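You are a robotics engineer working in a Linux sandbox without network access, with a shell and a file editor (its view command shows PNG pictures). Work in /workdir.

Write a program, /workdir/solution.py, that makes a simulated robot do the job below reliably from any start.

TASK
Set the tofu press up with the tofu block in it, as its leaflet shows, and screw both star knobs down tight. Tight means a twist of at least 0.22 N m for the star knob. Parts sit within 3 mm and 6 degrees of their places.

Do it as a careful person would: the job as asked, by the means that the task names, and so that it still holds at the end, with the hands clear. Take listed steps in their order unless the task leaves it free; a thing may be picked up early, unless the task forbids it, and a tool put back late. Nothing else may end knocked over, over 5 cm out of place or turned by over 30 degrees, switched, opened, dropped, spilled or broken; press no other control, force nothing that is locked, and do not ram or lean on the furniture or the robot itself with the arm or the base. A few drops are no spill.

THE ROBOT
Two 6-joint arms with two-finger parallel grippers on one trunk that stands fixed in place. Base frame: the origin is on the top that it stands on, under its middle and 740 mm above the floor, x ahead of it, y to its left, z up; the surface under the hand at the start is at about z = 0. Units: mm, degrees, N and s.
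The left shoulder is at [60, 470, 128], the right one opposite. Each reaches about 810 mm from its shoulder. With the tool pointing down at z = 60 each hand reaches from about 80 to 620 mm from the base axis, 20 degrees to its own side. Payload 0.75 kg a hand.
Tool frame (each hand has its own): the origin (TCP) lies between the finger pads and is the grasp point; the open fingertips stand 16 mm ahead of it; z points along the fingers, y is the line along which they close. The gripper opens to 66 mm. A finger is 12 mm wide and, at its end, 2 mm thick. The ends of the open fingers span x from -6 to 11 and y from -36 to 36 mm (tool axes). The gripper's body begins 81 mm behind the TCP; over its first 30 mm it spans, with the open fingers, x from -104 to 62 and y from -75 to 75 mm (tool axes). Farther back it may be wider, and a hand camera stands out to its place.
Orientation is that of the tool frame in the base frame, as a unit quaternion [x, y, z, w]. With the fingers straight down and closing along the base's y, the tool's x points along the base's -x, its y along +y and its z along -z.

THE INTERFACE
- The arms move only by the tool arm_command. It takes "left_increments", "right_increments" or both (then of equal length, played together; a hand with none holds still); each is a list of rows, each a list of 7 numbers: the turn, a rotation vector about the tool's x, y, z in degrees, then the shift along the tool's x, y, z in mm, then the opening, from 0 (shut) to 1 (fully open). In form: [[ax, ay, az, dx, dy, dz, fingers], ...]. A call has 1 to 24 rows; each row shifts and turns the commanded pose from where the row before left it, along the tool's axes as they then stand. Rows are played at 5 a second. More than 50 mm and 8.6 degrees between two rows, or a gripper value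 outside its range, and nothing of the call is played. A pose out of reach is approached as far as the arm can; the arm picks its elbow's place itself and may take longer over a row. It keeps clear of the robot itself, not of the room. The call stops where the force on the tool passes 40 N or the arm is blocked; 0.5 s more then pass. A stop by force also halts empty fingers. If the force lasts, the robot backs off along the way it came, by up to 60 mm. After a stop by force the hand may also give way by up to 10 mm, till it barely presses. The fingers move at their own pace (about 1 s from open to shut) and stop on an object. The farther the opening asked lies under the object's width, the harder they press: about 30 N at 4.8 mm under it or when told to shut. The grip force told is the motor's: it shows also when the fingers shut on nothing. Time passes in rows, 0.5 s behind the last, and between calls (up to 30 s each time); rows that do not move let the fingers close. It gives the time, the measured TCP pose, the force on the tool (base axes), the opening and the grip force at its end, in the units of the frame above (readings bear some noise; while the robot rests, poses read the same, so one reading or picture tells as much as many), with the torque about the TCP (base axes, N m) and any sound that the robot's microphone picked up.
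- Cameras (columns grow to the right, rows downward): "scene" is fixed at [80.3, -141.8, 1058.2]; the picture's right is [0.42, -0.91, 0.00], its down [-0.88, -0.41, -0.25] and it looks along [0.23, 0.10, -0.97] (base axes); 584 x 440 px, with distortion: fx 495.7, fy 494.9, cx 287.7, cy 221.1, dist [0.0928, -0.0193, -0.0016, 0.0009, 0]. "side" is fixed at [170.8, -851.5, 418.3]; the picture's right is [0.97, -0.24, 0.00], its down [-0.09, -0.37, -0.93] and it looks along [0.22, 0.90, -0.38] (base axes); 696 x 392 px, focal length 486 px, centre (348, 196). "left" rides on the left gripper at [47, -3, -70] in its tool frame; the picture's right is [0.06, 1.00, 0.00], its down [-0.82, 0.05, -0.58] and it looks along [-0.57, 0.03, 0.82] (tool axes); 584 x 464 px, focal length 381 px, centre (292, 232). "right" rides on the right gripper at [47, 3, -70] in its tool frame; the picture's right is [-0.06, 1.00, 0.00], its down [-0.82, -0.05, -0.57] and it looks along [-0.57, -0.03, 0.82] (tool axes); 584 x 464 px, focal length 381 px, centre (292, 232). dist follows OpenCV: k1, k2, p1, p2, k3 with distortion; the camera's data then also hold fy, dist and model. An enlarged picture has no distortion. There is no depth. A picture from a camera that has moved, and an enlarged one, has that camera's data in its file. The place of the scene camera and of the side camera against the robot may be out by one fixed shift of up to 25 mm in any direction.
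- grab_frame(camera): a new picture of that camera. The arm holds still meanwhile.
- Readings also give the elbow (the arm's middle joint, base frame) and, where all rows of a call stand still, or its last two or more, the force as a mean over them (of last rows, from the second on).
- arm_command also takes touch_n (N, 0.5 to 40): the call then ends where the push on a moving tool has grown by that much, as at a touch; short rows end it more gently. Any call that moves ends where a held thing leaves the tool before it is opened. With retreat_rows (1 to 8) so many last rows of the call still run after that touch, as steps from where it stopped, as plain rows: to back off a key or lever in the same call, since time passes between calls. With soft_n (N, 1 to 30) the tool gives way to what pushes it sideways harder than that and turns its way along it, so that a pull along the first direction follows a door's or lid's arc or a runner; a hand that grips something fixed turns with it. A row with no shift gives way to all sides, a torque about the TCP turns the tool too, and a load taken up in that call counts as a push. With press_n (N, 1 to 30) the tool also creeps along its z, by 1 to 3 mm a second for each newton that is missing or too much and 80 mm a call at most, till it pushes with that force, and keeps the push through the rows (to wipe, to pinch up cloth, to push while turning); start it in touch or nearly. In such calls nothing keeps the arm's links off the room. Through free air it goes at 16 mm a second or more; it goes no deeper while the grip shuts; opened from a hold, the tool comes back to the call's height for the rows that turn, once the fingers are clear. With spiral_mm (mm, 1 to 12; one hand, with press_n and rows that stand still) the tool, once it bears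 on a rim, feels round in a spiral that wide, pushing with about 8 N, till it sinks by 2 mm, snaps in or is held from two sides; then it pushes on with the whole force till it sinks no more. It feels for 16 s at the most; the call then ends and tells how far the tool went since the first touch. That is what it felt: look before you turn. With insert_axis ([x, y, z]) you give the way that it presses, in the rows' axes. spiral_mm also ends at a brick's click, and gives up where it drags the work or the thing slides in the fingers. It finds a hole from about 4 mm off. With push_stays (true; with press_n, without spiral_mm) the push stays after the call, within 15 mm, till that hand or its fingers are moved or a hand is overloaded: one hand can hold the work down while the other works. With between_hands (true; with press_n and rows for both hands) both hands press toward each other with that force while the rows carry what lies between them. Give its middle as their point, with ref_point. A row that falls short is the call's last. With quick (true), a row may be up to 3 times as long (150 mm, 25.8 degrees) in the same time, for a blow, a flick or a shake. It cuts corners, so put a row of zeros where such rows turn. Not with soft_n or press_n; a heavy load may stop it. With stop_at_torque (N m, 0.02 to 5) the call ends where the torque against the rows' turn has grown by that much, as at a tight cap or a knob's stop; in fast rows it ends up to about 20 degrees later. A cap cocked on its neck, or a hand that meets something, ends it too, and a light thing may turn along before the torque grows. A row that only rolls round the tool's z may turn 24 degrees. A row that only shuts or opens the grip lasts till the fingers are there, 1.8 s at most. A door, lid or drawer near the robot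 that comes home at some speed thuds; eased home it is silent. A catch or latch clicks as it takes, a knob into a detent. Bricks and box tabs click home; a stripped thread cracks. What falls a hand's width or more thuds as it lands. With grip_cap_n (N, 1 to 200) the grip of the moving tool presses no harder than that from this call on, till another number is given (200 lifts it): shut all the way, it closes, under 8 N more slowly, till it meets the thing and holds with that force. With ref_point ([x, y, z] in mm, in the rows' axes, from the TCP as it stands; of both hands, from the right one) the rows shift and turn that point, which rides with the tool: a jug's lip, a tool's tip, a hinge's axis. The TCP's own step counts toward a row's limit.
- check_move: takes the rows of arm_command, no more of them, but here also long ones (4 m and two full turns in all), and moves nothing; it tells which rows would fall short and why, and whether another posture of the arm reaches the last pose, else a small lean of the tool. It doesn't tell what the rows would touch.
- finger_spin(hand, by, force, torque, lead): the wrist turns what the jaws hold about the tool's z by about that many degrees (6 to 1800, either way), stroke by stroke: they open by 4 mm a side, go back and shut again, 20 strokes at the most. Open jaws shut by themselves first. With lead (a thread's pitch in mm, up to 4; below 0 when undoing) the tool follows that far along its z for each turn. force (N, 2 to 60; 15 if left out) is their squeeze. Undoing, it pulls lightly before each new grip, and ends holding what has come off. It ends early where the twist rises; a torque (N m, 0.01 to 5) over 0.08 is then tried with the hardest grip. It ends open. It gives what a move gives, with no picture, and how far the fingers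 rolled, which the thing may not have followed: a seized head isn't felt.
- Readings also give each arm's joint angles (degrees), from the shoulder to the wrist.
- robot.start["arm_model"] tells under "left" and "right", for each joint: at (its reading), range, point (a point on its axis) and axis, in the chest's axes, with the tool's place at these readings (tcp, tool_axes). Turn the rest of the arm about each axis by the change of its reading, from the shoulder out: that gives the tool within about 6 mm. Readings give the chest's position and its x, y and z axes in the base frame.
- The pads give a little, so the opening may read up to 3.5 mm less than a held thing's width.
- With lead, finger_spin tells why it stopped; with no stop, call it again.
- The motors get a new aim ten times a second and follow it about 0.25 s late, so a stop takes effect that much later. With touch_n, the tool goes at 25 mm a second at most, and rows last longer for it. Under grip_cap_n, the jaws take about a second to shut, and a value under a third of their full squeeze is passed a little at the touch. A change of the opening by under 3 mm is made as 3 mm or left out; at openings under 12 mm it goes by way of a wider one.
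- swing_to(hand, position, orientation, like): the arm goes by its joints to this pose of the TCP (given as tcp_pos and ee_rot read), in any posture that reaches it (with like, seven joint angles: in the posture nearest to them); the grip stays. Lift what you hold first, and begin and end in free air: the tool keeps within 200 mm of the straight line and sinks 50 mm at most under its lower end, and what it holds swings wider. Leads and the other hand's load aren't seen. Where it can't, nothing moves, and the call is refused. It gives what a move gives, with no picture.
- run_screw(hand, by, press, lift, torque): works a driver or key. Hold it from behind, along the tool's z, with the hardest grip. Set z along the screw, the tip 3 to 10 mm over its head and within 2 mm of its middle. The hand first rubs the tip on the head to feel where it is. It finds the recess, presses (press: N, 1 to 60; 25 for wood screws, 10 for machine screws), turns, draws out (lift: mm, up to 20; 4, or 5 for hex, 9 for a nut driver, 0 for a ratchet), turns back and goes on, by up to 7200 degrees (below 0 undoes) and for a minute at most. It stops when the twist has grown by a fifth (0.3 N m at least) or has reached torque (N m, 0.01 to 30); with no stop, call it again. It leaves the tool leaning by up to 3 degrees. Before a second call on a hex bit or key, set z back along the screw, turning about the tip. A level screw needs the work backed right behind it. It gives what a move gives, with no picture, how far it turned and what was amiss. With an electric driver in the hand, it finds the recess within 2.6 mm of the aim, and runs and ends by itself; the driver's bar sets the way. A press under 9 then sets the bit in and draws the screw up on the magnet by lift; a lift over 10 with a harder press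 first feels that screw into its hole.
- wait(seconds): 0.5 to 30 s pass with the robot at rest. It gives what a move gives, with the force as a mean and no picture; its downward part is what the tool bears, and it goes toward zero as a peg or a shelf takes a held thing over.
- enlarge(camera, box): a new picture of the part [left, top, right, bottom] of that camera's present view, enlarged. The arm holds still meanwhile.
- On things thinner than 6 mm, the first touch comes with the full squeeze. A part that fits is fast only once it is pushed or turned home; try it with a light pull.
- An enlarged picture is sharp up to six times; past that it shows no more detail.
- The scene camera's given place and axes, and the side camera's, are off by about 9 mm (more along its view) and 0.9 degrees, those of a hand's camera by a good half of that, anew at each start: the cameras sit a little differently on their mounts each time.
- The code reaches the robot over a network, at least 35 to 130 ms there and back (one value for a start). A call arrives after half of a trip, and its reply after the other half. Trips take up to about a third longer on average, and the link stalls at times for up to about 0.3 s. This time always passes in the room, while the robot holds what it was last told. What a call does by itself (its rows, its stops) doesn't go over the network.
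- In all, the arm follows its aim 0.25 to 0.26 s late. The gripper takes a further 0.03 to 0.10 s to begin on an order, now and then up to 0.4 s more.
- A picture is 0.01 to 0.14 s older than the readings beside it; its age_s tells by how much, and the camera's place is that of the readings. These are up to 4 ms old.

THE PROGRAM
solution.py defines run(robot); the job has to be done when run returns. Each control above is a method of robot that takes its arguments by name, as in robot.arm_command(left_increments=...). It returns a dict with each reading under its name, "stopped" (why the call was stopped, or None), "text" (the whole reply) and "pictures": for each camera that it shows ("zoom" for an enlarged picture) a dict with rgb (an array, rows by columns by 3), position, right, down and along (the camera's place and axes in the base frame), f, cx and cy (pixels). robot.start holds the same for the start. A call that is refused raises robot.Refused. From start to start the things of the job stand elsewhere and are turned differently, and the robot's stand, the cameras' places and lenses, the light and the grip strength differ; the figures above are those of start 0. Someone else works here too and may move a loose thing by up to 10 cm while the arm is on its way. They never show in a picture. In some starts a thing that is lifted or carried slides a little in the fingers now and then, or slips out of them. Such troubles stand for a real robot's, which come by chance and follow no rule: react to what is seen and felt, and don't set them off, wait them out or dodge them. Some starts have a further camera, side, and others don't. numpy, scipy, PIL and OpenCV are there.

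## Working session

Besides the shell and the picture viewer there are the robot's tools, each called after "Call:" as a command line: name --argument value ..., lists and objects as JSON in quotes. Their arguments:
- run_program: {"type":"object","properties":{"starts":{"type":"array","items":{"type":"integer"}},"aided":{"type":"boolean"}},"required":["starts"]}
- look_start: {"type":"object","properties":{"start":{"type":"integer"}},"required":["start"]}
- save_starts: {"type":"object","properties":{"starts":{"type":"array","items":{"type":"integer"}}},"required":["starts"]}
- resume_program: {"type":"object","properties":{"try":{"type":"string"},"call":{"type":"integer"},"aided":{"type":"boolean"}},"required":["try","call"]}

Start 0 reads:
time_s: 0.0
left_tcp_pos: [288.0, 11.5, 215.6]
left_ee_rot: [0.003, 1.0, 0.008, -0.004]
left_contact_force: [-0.5, 0.5, -0.1]
left_ft_torque: [0.0, 0.04, 0.02]
left_finger_gap: 66.1
left_grip_force: 0.0
left_joint angles: [63.5, 36.8, 0.0, 37.2, 0.1, 107.0, 63.2]
left_elbow: [161.0, 266.0, 332.9]
right_tcp_pos: [273.0, -225.0, 331.1]
right_ee_rot: [-0.001, 1.0, -0.005, -0.004]
right_contact_force: [-1.5, 0.1, -0.7]
right_ft_torque: [0.02, -0.02, 0.0]
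right_finger_gap: 66.1
right_grip_force: 0.1
right_joint angles: [49.0, -2.9, 0.0, 73.4, 0.0, 110.3, 48.8]
right_elbow: [89.1, -435.9, 431.1]
chest position: [0.1, 0.1, 128.0]
chest axes: [[1.0, 0.0, 0.0], [0.0, 1.0, 0.0], [0.0, 0.0, 1.0]]
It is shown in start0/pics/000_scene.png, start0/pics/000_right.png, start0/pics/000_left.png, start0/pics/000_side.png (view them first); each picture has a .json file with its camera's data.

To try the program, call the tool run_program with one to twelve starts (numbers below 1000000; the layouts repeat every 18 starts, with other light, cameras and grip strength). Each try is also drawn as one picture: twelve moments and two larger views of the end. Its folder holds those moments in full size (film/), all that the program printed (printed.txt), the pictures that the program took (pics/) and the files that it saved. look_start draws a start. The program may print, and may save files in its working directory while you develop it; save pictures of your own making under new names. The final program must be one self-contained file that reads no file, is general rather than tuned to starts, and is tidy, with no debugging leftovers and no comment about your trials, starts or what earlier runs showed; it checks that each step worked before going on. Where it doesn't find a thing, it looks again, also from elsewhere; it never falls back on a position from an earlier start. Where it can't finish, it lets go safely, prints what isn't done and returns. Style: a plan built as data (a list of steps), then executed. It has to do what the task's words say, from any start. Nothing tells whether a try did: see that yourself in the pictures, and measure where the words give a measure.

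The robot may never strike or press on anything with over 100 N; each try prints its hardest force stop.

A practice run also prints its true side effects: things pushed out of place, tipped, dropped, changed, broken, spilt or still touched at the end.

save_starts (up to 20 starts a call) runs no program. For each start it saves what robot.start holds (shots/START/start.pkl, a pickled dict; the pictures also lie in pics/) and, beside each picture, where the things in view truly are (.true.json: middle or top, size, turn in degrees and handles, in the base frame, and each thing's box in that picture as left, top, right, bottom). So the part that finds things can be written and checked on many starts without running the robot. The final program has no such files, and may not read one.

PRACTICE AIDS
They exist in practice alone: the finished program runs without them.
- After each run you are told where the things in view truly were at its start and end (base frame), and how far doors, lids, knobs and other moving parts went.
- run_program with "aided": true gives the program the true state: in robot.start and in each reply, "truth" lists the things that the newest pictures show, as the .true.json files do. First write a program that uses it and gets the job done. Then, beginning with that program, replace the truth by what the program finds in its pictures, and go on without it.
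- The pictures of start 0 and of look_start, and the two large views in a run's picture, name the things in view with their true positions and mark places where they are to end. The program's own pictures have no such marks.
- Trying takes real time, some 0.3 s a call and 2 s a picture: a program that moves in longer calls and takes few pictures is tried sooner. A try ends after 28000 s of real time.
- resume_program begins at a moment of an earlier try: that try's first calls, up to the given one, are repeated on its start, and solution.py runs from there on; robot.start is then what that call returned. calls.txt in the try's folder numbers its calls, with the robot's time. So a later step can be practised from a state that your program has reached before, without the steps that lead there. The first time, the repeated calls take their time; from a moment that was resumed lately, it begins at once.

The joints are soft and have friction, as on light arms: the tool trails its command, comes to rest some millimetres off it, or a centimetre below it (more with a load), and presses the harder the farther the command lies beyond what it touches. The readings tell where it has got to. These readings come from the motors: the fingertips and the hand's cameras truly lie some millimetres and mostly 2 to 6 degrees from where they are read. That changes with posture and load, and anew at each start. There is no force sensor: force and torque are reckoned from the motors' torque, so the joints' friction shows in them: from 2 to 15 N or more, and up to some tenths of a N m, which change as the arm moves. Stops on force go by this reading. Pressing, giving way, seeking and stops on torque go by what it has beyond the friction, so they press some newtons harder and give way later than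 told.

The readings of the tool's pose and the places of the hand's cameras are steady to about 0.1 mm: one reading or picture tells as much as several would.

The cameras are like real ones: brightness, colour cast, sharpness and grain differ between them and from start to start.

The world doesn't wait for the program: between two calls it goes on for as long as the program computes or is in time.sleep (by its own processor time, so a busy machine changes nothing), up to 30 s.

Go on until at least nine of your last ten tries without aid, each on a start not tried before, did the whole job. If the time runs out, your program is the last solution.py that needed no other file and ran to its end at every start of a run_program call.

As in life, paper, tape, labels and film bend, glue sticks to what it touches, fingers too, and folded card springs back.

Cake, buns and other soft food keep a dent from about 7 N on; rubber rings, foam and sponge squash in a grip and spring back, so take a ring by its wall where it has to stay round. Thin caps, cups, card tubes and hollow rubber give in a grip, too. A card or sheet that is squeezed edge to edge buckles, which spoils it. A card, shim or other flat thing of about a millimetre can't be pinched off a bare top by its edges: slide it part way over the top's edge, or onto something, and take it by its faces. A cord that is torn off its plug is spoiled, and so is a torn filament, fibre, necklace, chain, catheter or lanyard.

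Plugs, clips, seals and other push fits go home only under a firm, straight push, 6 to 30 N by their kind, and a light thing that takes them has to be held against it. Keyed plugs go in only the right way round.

```bash
cd /workdir; ls -laR . | head -60; cat start0/pics/*.json; python3 -c "import cv2, scipy, numpy; print(cv2.__version__, scipy.__version__, numpy.__version__)"; nproc; free -g
```

```text
.:
total 16
drwxr-xr-x  4 agent agent 4096 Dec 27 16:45 .
drwxr-xr-x 22 root  root  4096 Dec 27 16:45 ..
drwxr-xr-x  2 agent agent 4096 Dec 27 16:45 pics
drwxr-xr-x  3 agent agent 4096 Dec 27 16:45 start0

./pics:
total 8
drwxr-xr-x 2 agent agent 4096 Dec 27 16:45 .
drwxr-xr-x 4 agent agent 4096 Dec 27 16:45 ..

./start0:
total 12
drwxr-xr-x 3 agent agent 4096 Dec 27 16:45 .
drwxr-xr-x 4 agent agent 4096 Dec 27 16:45 ..
drwxr-xr-x 2 agent agent 4096 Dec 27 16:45 pics

./start0/pics:
total 1516
drwxr-xr-x 2 agent agent   4096 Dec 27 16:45 .
drwxr-xr-x 3 agent agent   4096 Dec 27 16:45 ..
-rw-r--r-- 1 agent agent    193 Jan  1  1970 000_left.json
-rw-r--r-- 1 agent agent 302077 Jan  1  1970 000_left.png
-rw-r--r-- 1 agent agent    197 Jan  1  1970 000_right.json
-rw-r--r-- 1 agent agent 413320 Jan  1  1970 000_right.png
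-rw-r--r-- 1 agent agent    274 Jan  1  1970 000_scene.json
-rw-r--r-- 1 agent agent 401755 Jan  1  1970 000_scene.png
-rw-r--r-- 1 agent agent    194 Jan  1  1970 000_side.json
-rw-r--r-- 1 agent agent 405253 Jan  1  1970 000_side.png
{"position": [241.6, 7.7, 286.1], "right": [-0.0551, 0.9984, 0.0162], "down": [0.8224, 0.0362, 0.5677], "along": [0.5662, 0.0446, -0.8231], "f": 381.3, "cx": 292.0, "cy": 232.0, "age_s": 0.134}{"position": [225.9, -221.5, 400.7], "right": [0.0573, 0.9983, -0.0109], "down": [0.8226, -0.041, 0.5671], "along": [0.5657, -0.0415, -0.8236], "f": 381.3, "cx": 292.0, "cy": 232.0, "age_s": 0.129}{"position": [80.3, -141.8, 1058.2], "right": [0.4181, -0.9084, 0.0], "down": [-0.8801, -0.405, -0.2479], "along": [0.2252, 0.1036, -0.9688], "f": 495.7, "cx": 287.7, "cy": 221.1, "fy": 494.9, "dist": [0.0928, -0.0193, -0.0016, 0.0009, 0], "model": "radial", "age_s": 0.134}{"position": [170.8, -851.5, 418.3], "right": [0.9703, -0.242, 0.0], "down": [-0.0912, -0.3657, -0.9262], "along": [0.2242, 0.8987, -0.3769], "f": 486.1, "cx": 348.0, "cy": 196.0, "age_s": 0.12}4.12.0 1.16.1 2.3.5
2
               total        used        free      shared  buff/cache   available
Mem:               3           0           3           0           0           3
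Swap:              0           0           0
```

View /workdir/start0/pics/000_scene.png

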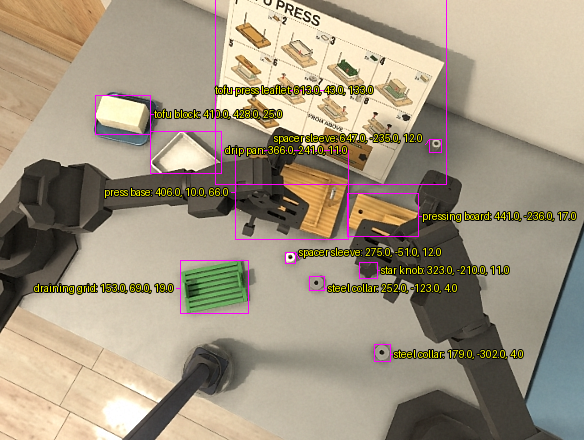

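View /workdir/start0/pics/000_right.png

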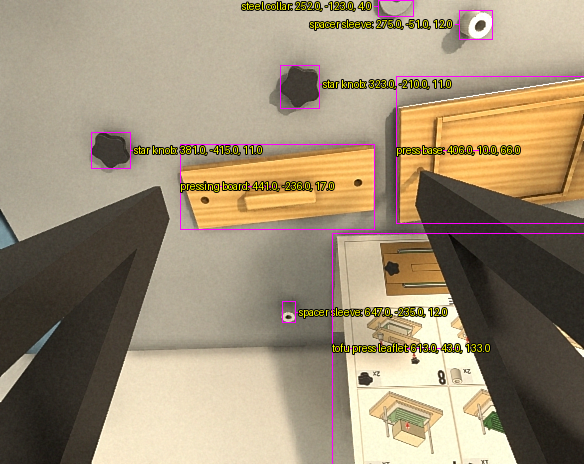

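View /workdir/start0/pics/000_left.png

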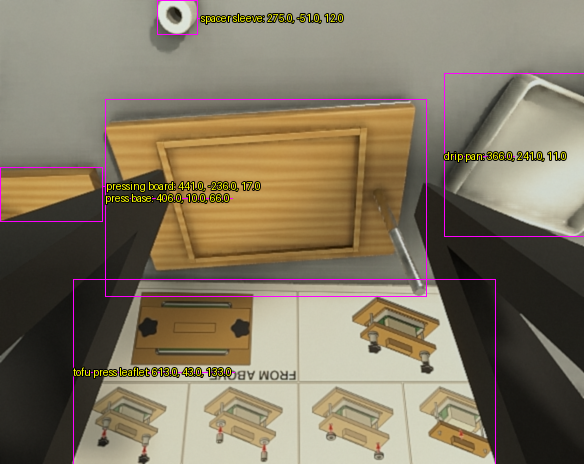

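View /workdir/start0/pics/000_side.png

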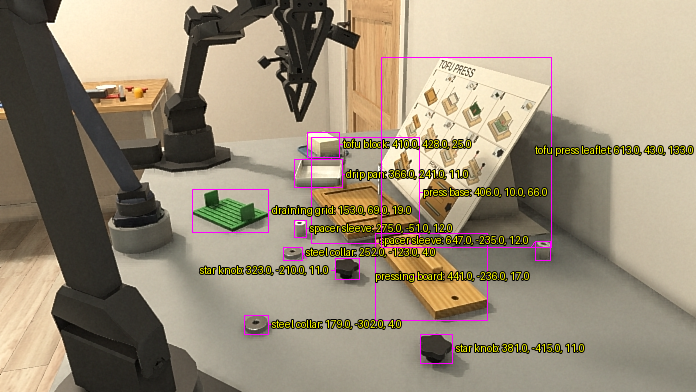

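Call:
save_starts --starts '[0,1,2,3,4,5,6,7,8,9,10,11,12,13,14,15,16,17]'

```text
shots/0: start.pkl, pics/000_scene.true.json, pics/000_right.true.json, pics/000_left.true.json, pics/000_side.true.json
shots/1: start.pkl, pics/000_scene.true.json, pics/000_right.true.json, pics/000_left.true.json, pics/000_side.true.json
shots/2: start.pkl, pics/000_scene.true.json, pics/000_right.true.json, pics/000_left.true.json, pics/000_side.true.json
shots/3: start.pkl, pics/000_scene.true.json, pics/000_right.true.json, pics/000_left.true.json, pics/000_side.true.json
shots/4: start.pkl, pics/000_scene.true.json, pics/000_right.true.json, pics/000_left.true.json, pics/000_side.true.json
shots/5: start.pkl, pics/000_scene.true.json, pics/000_right.true.json, pics/000_left.true.json, pics/000_side.true.json
shots/6: start.pkl, pics/000_scene.true.json, pics/000_right.true.json, pics/000_left.true.json, pics/000_side.true.json
shots/7: start.pkl, pics/000_scene.true.json, pics/000_right.true.json, pics/000_left.true.json, pics/000_side.true.json
shots/8: start.pkl, pics/000_scene.true.json, pics/000_right.true.json, pics/000_left.true.json, pics/000_side.true.json
shots/9: start.pkl, pics/000_scene.true.json, pics/000_right.true.json, pics/000_left.true.json, pics/000_side.true.json
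shots/10: start.pkl, pics/000_scene.true.json, pics/000_right.true.json, pics/000_left.true.json, pics/000_side.true.json
shots/11: start.pkl, pics/000_scene.true.json, pics/000_right.true.json, pics/000_left.true.json, pics/000_side.true.json
shots/12: start.pkl, pics/000_scene.true.json, pics/000_right.true.json, pics/000_left.true.json, pics/000_side.true.json
shots/13: start.pkl, pics/000_scene.true.json, pics/000_right.true.json, pics/000_left.true.json, pics/000_side.true.json
shots/14: start.pkl, pics/000_scene.true.json, pics/000_right.true.json, pics/000_left.true.json, pics/000_side.true.json
shots/15: start.pkl, pics/000_scene.true.json, pics/000_right.true.json, pics/000_left.true.json, pics/000_side.true.json
shots/16: start.pkl, pics/000_scene.true.json, pics/000_right.true.json, pics/000_left.true.json, pics/000_side.true.json
shots/17: start.pkl, pics/000_scene.true.json, pics/000_right.true.json, pics/000_left.true.json, pics/000_side.true.json
```

```bash
cd /workdir; ls shots/0 shots/0/pics; cat shots/0/pics/000_scene.true.json; echo; cat shots/0/pics/000_right.true.json; python3 -c "
import pickle
s=pickle.load(open('shots/0/start.pkl','rb'))
for k,v in s.items():
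    if k=='pictures':
        for c,p in v.items(): print(c,{a:(b if a!='rgb' else b.shape) for a,b in p.items()})
    else: print(k,repr(v))
"
```

```text
shots/0:
pics
start.pkl

shots/0/pics:
000_left.json
000_left.png
000_left.true.json
000_right.json
000_right.png
000_right.true.json
000_scene.json
000_scene.png
000_scene.true.json
000_side.json
000_side.png
000_side.true.json
{"time_s": 0.0, "things": [{"name": "press base", "centre": [406.0, 10.0, 66.0], "size": [224.0, 140.0, 133.0], "yaw": -83.0, "tilt": 0, "foot_top_z": [0.0, 133.0], "box": [235, 150, 348, 239]}, {"name": "drip pan", "centre": [366.0, 241.0, 11.0], "size": [140.0, 104.0, 22.0], "yaw": -105.0, "tilt": 0, "foot_top_z": [0.0, 22.0], "box": [150, 131, 221, 173]}, {"name": "draining grid", "centre": [153.0, 69.0, 19.0], "size": [128.0, 88.0, 38.0], "yaw": -53.0, "tilt": 0, "foot_top_z": [0.0, 38.0], "box": [180, 260, 248, 313]}, {"name": "tofu block", "centre": [410.0, 428.0, 25.0], "size": [98.0, 56.0, 42.0], "yaw": -78.0, "tilt": 0, "foot_top_z": [4.0, 46.0], "box": [95, 95, 150, 134]}, {"name": "pressing board", "centre": [441.0, -236.0, 17.0], "size": [216.0, 80.0, 34.0], "yaw": -85.0, "tilt": 0, "foot_top_z": [0.0, 34.0], "box": [347, 193, 418, 236]}, {"name": "steel collar", "centre": [252.0, -123.0, 4.0], "size": [30.0, 29.0, 8.0], "yaw": 68.0, "tilt": 0, "foot_top_z": [0.0, 8.0], "box": [309, 276, 324, 290]}, {"name": "spacer sleeve", "centre": [647.0, -235.0, 12.0], "size": [20.0, 19.0, 24.0], "yaw": -127.0, "tilt": 0, "foot_top_z": [0.0, 24.0], "box": [429, 139, 441, 152]}, {"name": "steel collar", "centre": [179.0, -302.0, 4.0], "size": [30.0, 29.0, 8.0], "yaw": -48.0, "tilt": 0, "foot_top_z": [0.0, 8.0], "box": [374, 344, 390, 361]}, {"name": "spacer sleeve", "centre": [275.0, -51.0, 12.0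], "size": [20.0, 19.0, 24.0], "yaw": -139.0, "tilt": 0, "foot_top_z": [0.0, 24.0], "box": [285, 252, 295, 263]}, {"name": "star knob", "centre": [323.0, -210.0, 11.0], "size": [38.0, 37.0, 21.0], "yaw": -86.0, "tilt": 0, "foot_top_z": [0.0, 21.0], "box": [359, 262, 377, 278]}, {"name": "star knob", "centre": [381.0, -415.0, 11.0], "size": [38.0, 37.0, 21.0], "yaw": -90.0, "tilt": 0, "foot_top_z": [0.0, 21.0]}, {"name": "tofu press leaflet", "centre": [613.0, 43.0, 133.0], "size": [420.0, 193.0, 265.0], "yaw": -90.0, "tilt": 0, "foot_top_z": [0.0, 265.0], "box": [215, -4, 446, 184]}]}
{"time_s": 0.0, "things": [{"name": "press base", "centre": [406.0, 10.0, 66.0], "size": [224.0, 140.0, 133.0], "yaw": -83.0, "tilt": 0, "foot_top_z": [0.0, 133.0], "box": [396, 76, 584, 223]}, {"name": "drip pan", "centre": [366.0, 241.0, 11.0], "size": [140.0, 104.0, 22.0], "yaw": -105.0, "tilt": 0, "foot_top_z": [0.0, 22.0]}, {"name": "draining grid", "centre": [153.0, 69.0, 19.0], "size": [128.0, 88.0, 38.0], "yaw": -53.0, "tilt": 0, "foot_top_z": [0.0, 38.0]}, {"name": "tofu block", "centre": [410.0, 428.0, 25.0], "size": [98.0, 56.0, 42.0], "yaw": -78.0, "tilt": 0, "foot_top_z": [4.0, 46.0]}, {"name": "pressing board", "centre": [441.0, -236.0, 17.0], "size": [216.0, 80.0, 34.0], "yaw": -85.0, "tilt": 0, "foot_top_z": [0.0, 34.0], "box": [180, 144, 374, 229]}, {"name": "steel collar", "centre": [252.0, -123.0, 4.0], "size": [30.0, 29.0, 8.0], "yaw": 68.0, "tilt": 0, "foot_top_z": [0.0, 8.0], "box": [378, 0, 413, 16]}, {"name": "spacer sleeve", "centre": [647.0, -235.0, 12.0], "size": [20.0, 19.0, 24.0], "yaw": -127.0, "tilt": 0, "foot_top_z": [0.0, 24.0], "box": [282, 301, 295, 322]}, {"name": "steel collar", "centre": [179.0, -302.0, 4.0], "size": [30.0, 29.0, 8.0], "yaw": -48.0, "tilt":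 0, "foot_top_z": [0.0, 8.0]}, {"name": "spacer sleeve", "centre": [275.0, -51.0, 12.0], "size": [20.0, 19.0, 24.0], "yaw": -139.0, "tilt": 0, "foot_top_z": [0.0, 24.0], "box": [459, 10, 492, 39]}, {"name": "star knob", "centre": [323.0, -210.0, 11.0], "size": [38.0, 37.0, 21.0], "yaw": -86.0, "tilt": 0, "foot_top_z": [0.0, 21.0], "box": [280, 65, 319, 108]}, {"name": "star knob", "centre": [381.0, -415.0, 11.0], "size": [38.0, 37.0, 21.0], "yaw": -90.0, "tilt": 0, "foot_top_z": [0.0, 21.0], "box": [91, 132, 130, 168]}, {"name": "tofu press leaflet", "centre": [613.0, 43.0, 133.0], "size": [420.0, 193.0, 265.0], "yaw": -90.0, "tilt": 0, "foot_top_z": [0.0, 265.0], "box": [332, 233, 584, 464]}]}stopped None
text 'time_s: 0.0\nleft_tcp_pos: [288.0, 11.5, 215.6]\nleft_ee_rot: [0.003, 1.0, 0.008, -0.004]\nleft_contact_force: [-0.5, 0.5, -0.1]\nleft_ft_torque: [0.0, 0.04, 0.02]\nleft_finger_gap: 66.1\nleft_grip_force: 0.0\nleft_joint angles: [63.5, 36.8, 0.0, 37.2, 0.1, 107.0, 63.2]\nleft_elbow: [161.0, 266.0, 332.9]\nright_tcp_pos: [273.0, -225.0, 331.1]\nright_ee_rot: [-0.001, 1.0, -0.005, -0.004]\nright_contact_force: [-1.5, 0.1, -0.7]\nright_ft_torque: [0.02, -0.02, 0.0]\nright_finger_gap: 66.1\nright_grip_force: 0.1\nright_joint angles: [49.0, -2.9, 0.0, 73.4, 0.0, 110.3, 48.8]\nright_elbow: [89.1, -435.9, 431.1]\nchest position: [0.1, 0.1, 128.0]\nchest axes: [[1.0, 0.0, 0.0], [0.0, 1.0, 0.0], [0.0, 0.0, 1.0]]'
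time_s 0.0
left_tcp_pos [288.0, 11.5, 215.6]
left_ee_rot [0.003, 1.0, 0.008, -0.004]
left_contact_force [-0.5, 0.5, -0.1]
left_ft_torque [0.0, 0.04, 0.02]
left_finger_gap 66.1
left_grip_force 0.0
left_joint angles [63.5, 36.8, 0.0, 37.2, 0.1, 107.0, 63.2]
left_elbow [161.0, 266.0, 332.9]
right_tcp_pos [273.0, -225.0, 331.1]
right_ee_rot [-0.001, 1.0, -0.005, -0.004]
right_contact_force [-1.5, 0.1, -0.7]
right_ft_torque [0.02, -0.02, 0.0]
right_finger_gap 66.1
right_grip_force 0.1
right_joint angles [49.0, -2.9, 0.0, 73.4, 0.0, 110.3, 48.8]
right_elbow [89.1, -435.9, 431.1]
chest position [0.1, 0.1, 128.0]
chest axes [[1.0, 0.0, 0.0], [0.0, 1.0, 0.0], [0.0, 0.0, 1.0]]
scene {'position': array([  80.3, -141.8, 1058.2]), 'right': array([ 0.4181, -0.9084,  0.    ]), 'down': array([-0.8801, -0.405 , -0.2479]), 'along': array([ 0.2252,  0.1036, -0.9688]), 'f': 495.7, 'cx': 287.7, 'cy': 221.1, 'fy': 494.9, 'dist': array([ 0.0928, -0.0193, -0.0016,  0.0009,  0.    ]), 'model': 'radial', 'age_s': 0.134, 'rgb': (440, 584, 3)}
right {'position': array([ 225.9, -221.5,  400.7]), 'right': array([ 0.0573,  0.9983, -0.0109]), 'down': array([ 0.8226, -0.041 ,  0.5671]), 'along': array([ 0.5657, -0.0415, -0.8236]), 'f': 381.3, 'cx': 292.0, 'cy': 232.0, 'age_s': 0.129, 'rgb': (464, 584, 3)}
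left {'position': array([241.6,   7.7, 286.1]), 'right': array([-0.0551,  0.9984,  0.0162]), 'down': array([0.8224, 0.0362, 0.5677]), 'along': array([ 0.5662,  0.0446, -0.8231]), 'f': 381.3, 'cx': 292.0, 'cy': 232.0, 'age_s': 0.134, 'rgb': (464, 584, 3)}
side {'position': array([ 170.8, -851.5,  418.3]), 'right': array([ 0.9703, -0.242 ,  0.    ]), 'down': array([-0.0912, -0.3657, -0.9262]), 'along': array([ 0.2242,  0.8987, -0.3769]), 'f': 486.1, 'cx': 348.0, 'cy': 196.0, 'age_s': 0.12, 'rgb': (392, 696, 3)}
arm_model {'left': {'at': [63.53, 36.79, 0.0, 37.21, 0.08, 107.05, 63.21], 'range': [[-175.0, 175.0], [-104.0, 70.0], [0.0, 0.0], [2.0, 178.0], [-175.0, 175.0], [-105.0, 126.0], [-175.0, 175.0]], 'point': [[60.0, 470.0, -48.0], [60.0, 470.0, 0.0], [60.0, 470.0, 0.0], [161.3, 266.5, 204.6], [247.0, 94.4, 259.8], [289.9, 8.3, 287.3], [288.9, 10.0, 182.6]], 'axis': [[0.0, 0.0, -1.0], [0.8952, 0.4457, 0.0], [0.0, 0.0, 0.0], [0.8952, 0.4457, 0.0], [-0.4285, 0.8605, -0.2756], [0.8953, 0.4454, -0.0013], [0.0093, -0.0158, 0.9998]], 'slides': [False, False, False, False, False, False, False], 'tcp': [288.1, 11.5, 87.6], 'tool_axes': [[-1.0, 0.0051, 0.0086], [0.0053, 0.9999, 0.0158], [-0.0085, 0.0158, -0.9998]]}, 'right': {'at': [48.98, -2.85, 0.0, 73.37, 0.04, 110.29, 48.83], 'range': [[-175.0, 175.0], [-104.0, 70.0], [0.0, 0.0], [2.0, 178.0], [-175.0, 175.0], [-105.0, 126.0], [-175.0, 175.0]], 'point': [[60.0, -470.0, -48.0], [60.0, -470.0, 0.0], [60.0, -470.0, 0.0], [89.2, -436.4, 302.6], [213.0, -294.1, 369.3], [274.9, -223.0, 402.7], [273.8, -224.1, 298.0]], 'axis': [[0.0, 0.0, 1.0], [-0.7545, 0.6563, 0.0], [0.0, 0.0, 0.0], [-0.7545, 0.6563, 0.0], [0.6187, 0.7113, 0.3336], [-0.7546, 0.6562, 0.0007], [-0.0098, -0.0101, -0.9999]], 'slides': [False, False, False, False, False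, False, False], 'tcp': [273.0, -225.0, 203.0], 'tool_axes': [[-1.0, -0.002, 0.009], [-0.0021, 0.9999, -0.0101], [-0.009, -0.0101, -0.9999]]}}
```

```bash
cd /workdir; mkdir -p tmp; cat > tools_mont.py <<'E'
import pickle,cv2,numpy as np,json,sys
ims=[]
for i in range(18):
    s=pickle.load(open(f'shots/{i}/start.pkl','rb'))
    im=s['pictures']['scene']['rgb'][:,:,::-1].copy()
    print(i,im.shape,list(s['pictures']),s['left_tcp_pos'],s['right_tcp_pos'],s['pictures']['scene']['position'],s['pictures']['scene']['f'],s['arm_model']['left']['point'][1],s['arm_model']['right']['point'][1],s['chest position'],s['pictures']['left']['f'],s['pictures']['left']['rgb'].shape)
    cv2.putText(im,str(i),(5,25),0,1,(0,0,255),2)
    ims.append(cv2.resize(im,(584,440)))
for k in range(2):
    cv2.imwrite(f'tmp/m{k}.png',np.vstack([np.hstack(ims[k*9+r*3:k*9+r*3+3]) for r in range(3)]))
for i in range(18):
    t=json.load(open(f'shots/{i}/pics/000_scene.true.json'))['things']
    print(i,' | '.join(f"{x['name'].split()[-1]} {[int(v) for v in x['centre'][:2]]} {int(x['yaw'])}" for x in t))
    print('    ',{x['name'].split()[-1]:[int(v) for v in x['size']] for x in t})
E
python3 tools_mont.py
```

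```text
0 (440, 584, 3) ['scene', 'right', 'left', 'side'] [288.0, 11.5, 215.6] [273.0, -225.0, 331.1] [  80.3 -141.8 1058.2] 495.7 [60.0, 470.0, 0.0] [60.0, -470.0, 0.0] [0.1, 0.1, 128.0] 381.3 (464, 584, 3)
1 (440, 584, 3) ['scene', 'right', 'left', 'side'] [339.9, 91.1, 216.6] [416.1, -336.4, 217.9] [ -51.3   26.9 1129.6] 492.9 [60.0, 470.0, 0.0] [60.0, -470.0, 0.0] [0.3, -0.1, 128.0] 381.3 (464, 584, 3)
2 (440, 584, 3) ['scene', 'right', 'left', 'side'] [348.0, 56.7, 215.7] [290.7, -200.0, 291.4] [   6.2 -183.  1083.9] 515.5 [60.0, 470.0, 0.0] [60.0, -470.0, 0.0] [0.0, -0.1, 128.2] 381.3 (464, 584, 3)
3 (440, 584, 3) ['scene', 'right', 'left', 'side'] [347.8, 57.3, 216.2] [334.3, -328.0, 250.0] [-132.6   14.9 1464.2] 585.8 [60.0, 470.0, 0.0] [60.0, -470.0, 0.0] [-0.1, -0.1, 128.0] 381.3 (464, 584, 3)
4 (440, 584, 3) ['scene', 'right', 'left', 'side'] [395.0, 469.5, 203.3] [292.5, -344.6, 325.7] [-206.1  -93.3 1386. ] 585.8 [60.0, 470.0, 0.0] [60.0, -470.0, 0.0] [0.0, 0.1, 127.8] 381.3 (464, 584, 3)
5 (440, 584, 3) ['scene', 'right', 'left', 'side'] [395.5, 470.9, 203.1] [340.4, -395.5, 324.4] [  69.4 -234.5 1104.1] 523.5 [60.0, 470.0, 0.0] [60.0, -470.0, 0.0] [0.0, 0.0, 127.8] 381.3 (464, 584, 3)
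6 (440, 584, 3) ['scene', 'right', 'left', 'side'] [288.1, -8.0, 215.4] [354.3, -405.0, 287.9] [  71.9   14.3 1120.1] 517.3 [60.0, 470.0, 0.0] [60.0, -470.0, 0.0] [0.2, 0.1, 128.0] 381.3 (464, 584, 3)
7 (440, 584, 3) ['scene', 'right', 'left', 'side'] [326.8, 131.7, 217.0] [302.1, -182.8, 283.5] [-108.7  -57.4 1091.6] 524.4 [60.0, 470.0, 0.0] [60.0, -470.0, 0.0] [-0.2, 0.1, 127.9] 381.3 (464, 584, 3)
8 (440, 584, 3) ['scene', 'right', 'left', 'side'] [343.7, 76.2, 215.1] [283.9, -210.3, 287.3] [ -53.    35.4 1108. ] 578.6 [60.0, 470.0, 0.0] [60.0, -470.0, 0.0] [-0.2, 0.0, 127.9] 381.3 (464, 584, 3)
9 (440, 584, 3) ['scene', 'right', 'left', 'side'] [322.8, 141.4, 216.7] [322.1, -144.7, 270.1] [ -38.7  134.2 1091.6] 490.4 [60.0, 470.0, 0.0] [60.0, -470.0, 0.0] [-0.0, 0.1, 127.9] 381.3 (464, 584, 3)
10 (440, 584, 3) ['scene', 'right', 'left', 'side'] [396.2, 469.2, 253.4] [323.9, -357.0, 258.3] [-195.9  -17.3 1078. ] 518.4 [60.0, 470.0, 0.0] [60.0, -470.0, 0.0] [-0.0, 0.1, 127.9] 381.3 (464, 584, 3)
11 (440, 584, 3) ['scene', 'right', 'left', 'side'] [307.8, 173.3, 248.8] [344.1, -77.6, 216.1] [ -71.5 -224.9 1361.3] 585.8 [60.0, 470.0, 0.0] [60.0, -470.0, 0.0] [0.1, 0.2, 128.0] 381.3 (464, 584, 3)
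12 (440, 584, 3) ['scene', 'right', 'left', 'side'] [345.1, 72.4, 215.9] [315.1, -159.1, 260.3] [  18.3   89.7 1066.5] 456.5 [60.0, 470.0, 0.0] [60.0, -470.0, 0.0] [-0.0, 0.2, 127.9] 381.3 (464, 584, 3)
13 (440, 584, 3) ['scene', 'right', 'left', 'side'] [287.5, 16.4, 215.6] [275.7, -221.8, 303.0] [ 510.8  139.9 1159.7] 475.7 [60.0, 470.0, 0.0] [60.0, -470.0, 0.0] [0.1, 0.1, 127.8] 381.3 (464, 584, 3)
14 (440, 584, 3) ['scene', 'right', 'left', 'side'] [336.8, 103.8, 215.2] [297.5, -189.9, 252.3] [ -35.7  235.9 1161.3] 500.8 [60.0, 470.0, 0.0] [60.0, -470.0, 0.0] [0.1, 0.0, 127.9] 381.3 (464, 584, 3)
15 (440, 584, 3) ['scene', 'right', 'left', 'side'] [324.1, 139.1, 259.5] [320.8, -146.7, 216.0] [ -81.  -122.6 1003.5] 585.8 [60.0, 470.0, 0.0] [60.0, -470.0, 0.0] [0.0, 0.1, 128.2] 381.3 (464, 584, 3)
16 (440, 584, 3) ['scene', 'right', 'left', 'side'] [349.2, 49.5, 215.6] [281.1, -213.4, 296.1] [  84.2  191.8 1159. ] 426.6 [60.0, 470.0, 0.0] [60.0, -470.0, 0.0] [-0.1, -0.0, 128.1] 381.3 (464, 584, 3)
17 (440, 584, 3) ['scene', 'right', 'left', 'side'] [276.9, 81.1, 270.4] [321.8, -266.9, 289.9] [-125.7  -21.9 1060.2] 511.5 [60.0, 470.0, 0.0] [60.0, -470.0, 0.0] [0.1, 0.0, 128.0] 381.3 (464, 584, 3)
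0 base [406, 10] -83 | pan [366, 241] -105 | grid [153, 69] -53 | block [410, 428] -78 | board [441, -236] -85 | collar [252, -123] 68 | sleeve [647, -235] -127 | collar [179, -302] -48 | sleeve [275, -51] -139 | knob [323, -210] -86 | knob [381, -415] -90 | leaflet [613, 43] -90
     {'base': [224, 140, 133], 'pan': [140, 104, 22], 'grid': [128, 88, 38], 'block': [98, 56, 42], 'board': [216, 80, 34], 'collar': [30, 29, 8], 'sleeve': [20, 19, 24], 'knob': [38, 37, 21], 'leaflet': [420, 193, 265]}
1 base [393, -30] 100 | pan [151, 35] -79 | grid [286, 256] -64 | block [447, 409] -65 | board [454, -301] 92 | collar [267, -81] -26 | sleeve [246, 53] 87 | collar [372, -348] 158 | sleeve [96, -200] -141 | knob [189, -349] -107 | knob [348, -231] -116 | leaflet [609, 53] -92 | dish [447, 409] -65
     {'base': [224, 140, 133], 'pan': [140, 104, 22], 'grid': [128, 88, 38], 'block': [98, 56, 42], 'board': [216, 80, 34], 'collar': [30, 29, 8], 'sleeve': [20, 19, 24], 'knob': [38, 37, 21], 'leaflet': [420, 193, 265], 'dish': [125, 115, 9]}
2 base [406, -10] -70 | pan [427, 209] 16 | grid [210, 263] -44 | block [341, 453] -67 | board [421, -331] -7 | collar [178, 84] 143 | sleeve [222, -177] -22 | collar [246, -29] 5 | sleeve [287, -180] 23 | knob [53, -219] -8 | knob [117, -95] 94 | leaflet [626, 15] -90 | dish [341, 453] -67
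     {'base': [224, 140, 133], 'pan': [140, 104, 22], 'grid': [128, 88, 38], 'block': [98, 56, 42], 'board': [216, 80, 34], 'collar': [30, 29, 8], 'sleeve': [20, 19, 24], 'knob': [38, 37, 21], 'leaflet': [420, 193, 265], 'dish': [125, 115, 9]}
3 base [314, 2] 84 | pan [442, 417] -71 | grid [190, 292] 24 | block [255, 448] -83 | board [485, -304] 69 | collar [132, -119] 142 | sleeve [314, -337] -124 | collar [79, 24] -110 | sleeve [445, -64] -142 | knob [147, -212] -5 | knob [79, -261] 135 | leaflet [577, 61] -89
     {'base': [224, 140, 133], 'pan': [140, 104, 22], 'grid': [128, 88, 38], 'block': [98, 56, 42], 'board': [216, 80, 34], 'collar': [30, 29, 8], 'sleeve': [20, 19, 24], 'knob': [38, 37, 21], 'leaflet': [420, 193, 265]}
4 base [397, -1] 113 | pan [337, 217] -7 | grid [153, 90] -102 | block [267, 377] -75 | board [451, -273] -87 | collar [300, -221] -68 | sleeve [183, -407] 8 | collar [179, -39] -53 | sleeve [156, -310] -88 | knob [104, -117] -85 | knob [351, -343] 102 | dish [267, 377] -75
     {'base': [224, 140, 133], 'pan': [140, 104, 22], 'grid': [128, 88, 38], 'block': [98, 56, 42], 'board': [216, 80, 34], 'collar': [30, 29, 8], 'sleeve': [20, 19, 24], 'knob': [38, 37, 21], 'dish': [125, 115, 9]}Traceback (most recent call last):
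  File "/workdir/tools_mont.py", line 13, in <module>
    print(i,' | '.join(f"{x['name'].split()[-1]} {[int(v) for v in x['centre'][:2]]} {int(x['yaw'])}" for x in t))
            ~~~~~~~~~~^^^^^^^^^^^^^^^^^^^^^^^^^^^^^^^^^^^^^^^^^^^^^^^^^^^^^^^^^^^^^^^^^^^^^^^^^^^^^^^^^^^^^^^^^^^
  File "/workdir/tools_mont.py", line 13, in <genexpr>
    print(i,' | '.join(f"{x['name'].split()[-1]} {[int(v) for v in x['centre'][:2]]} {int(x['yaw'])}" for x in t))
                                                                                          ~^^^^^^^
KeyError: 'yaw'
```

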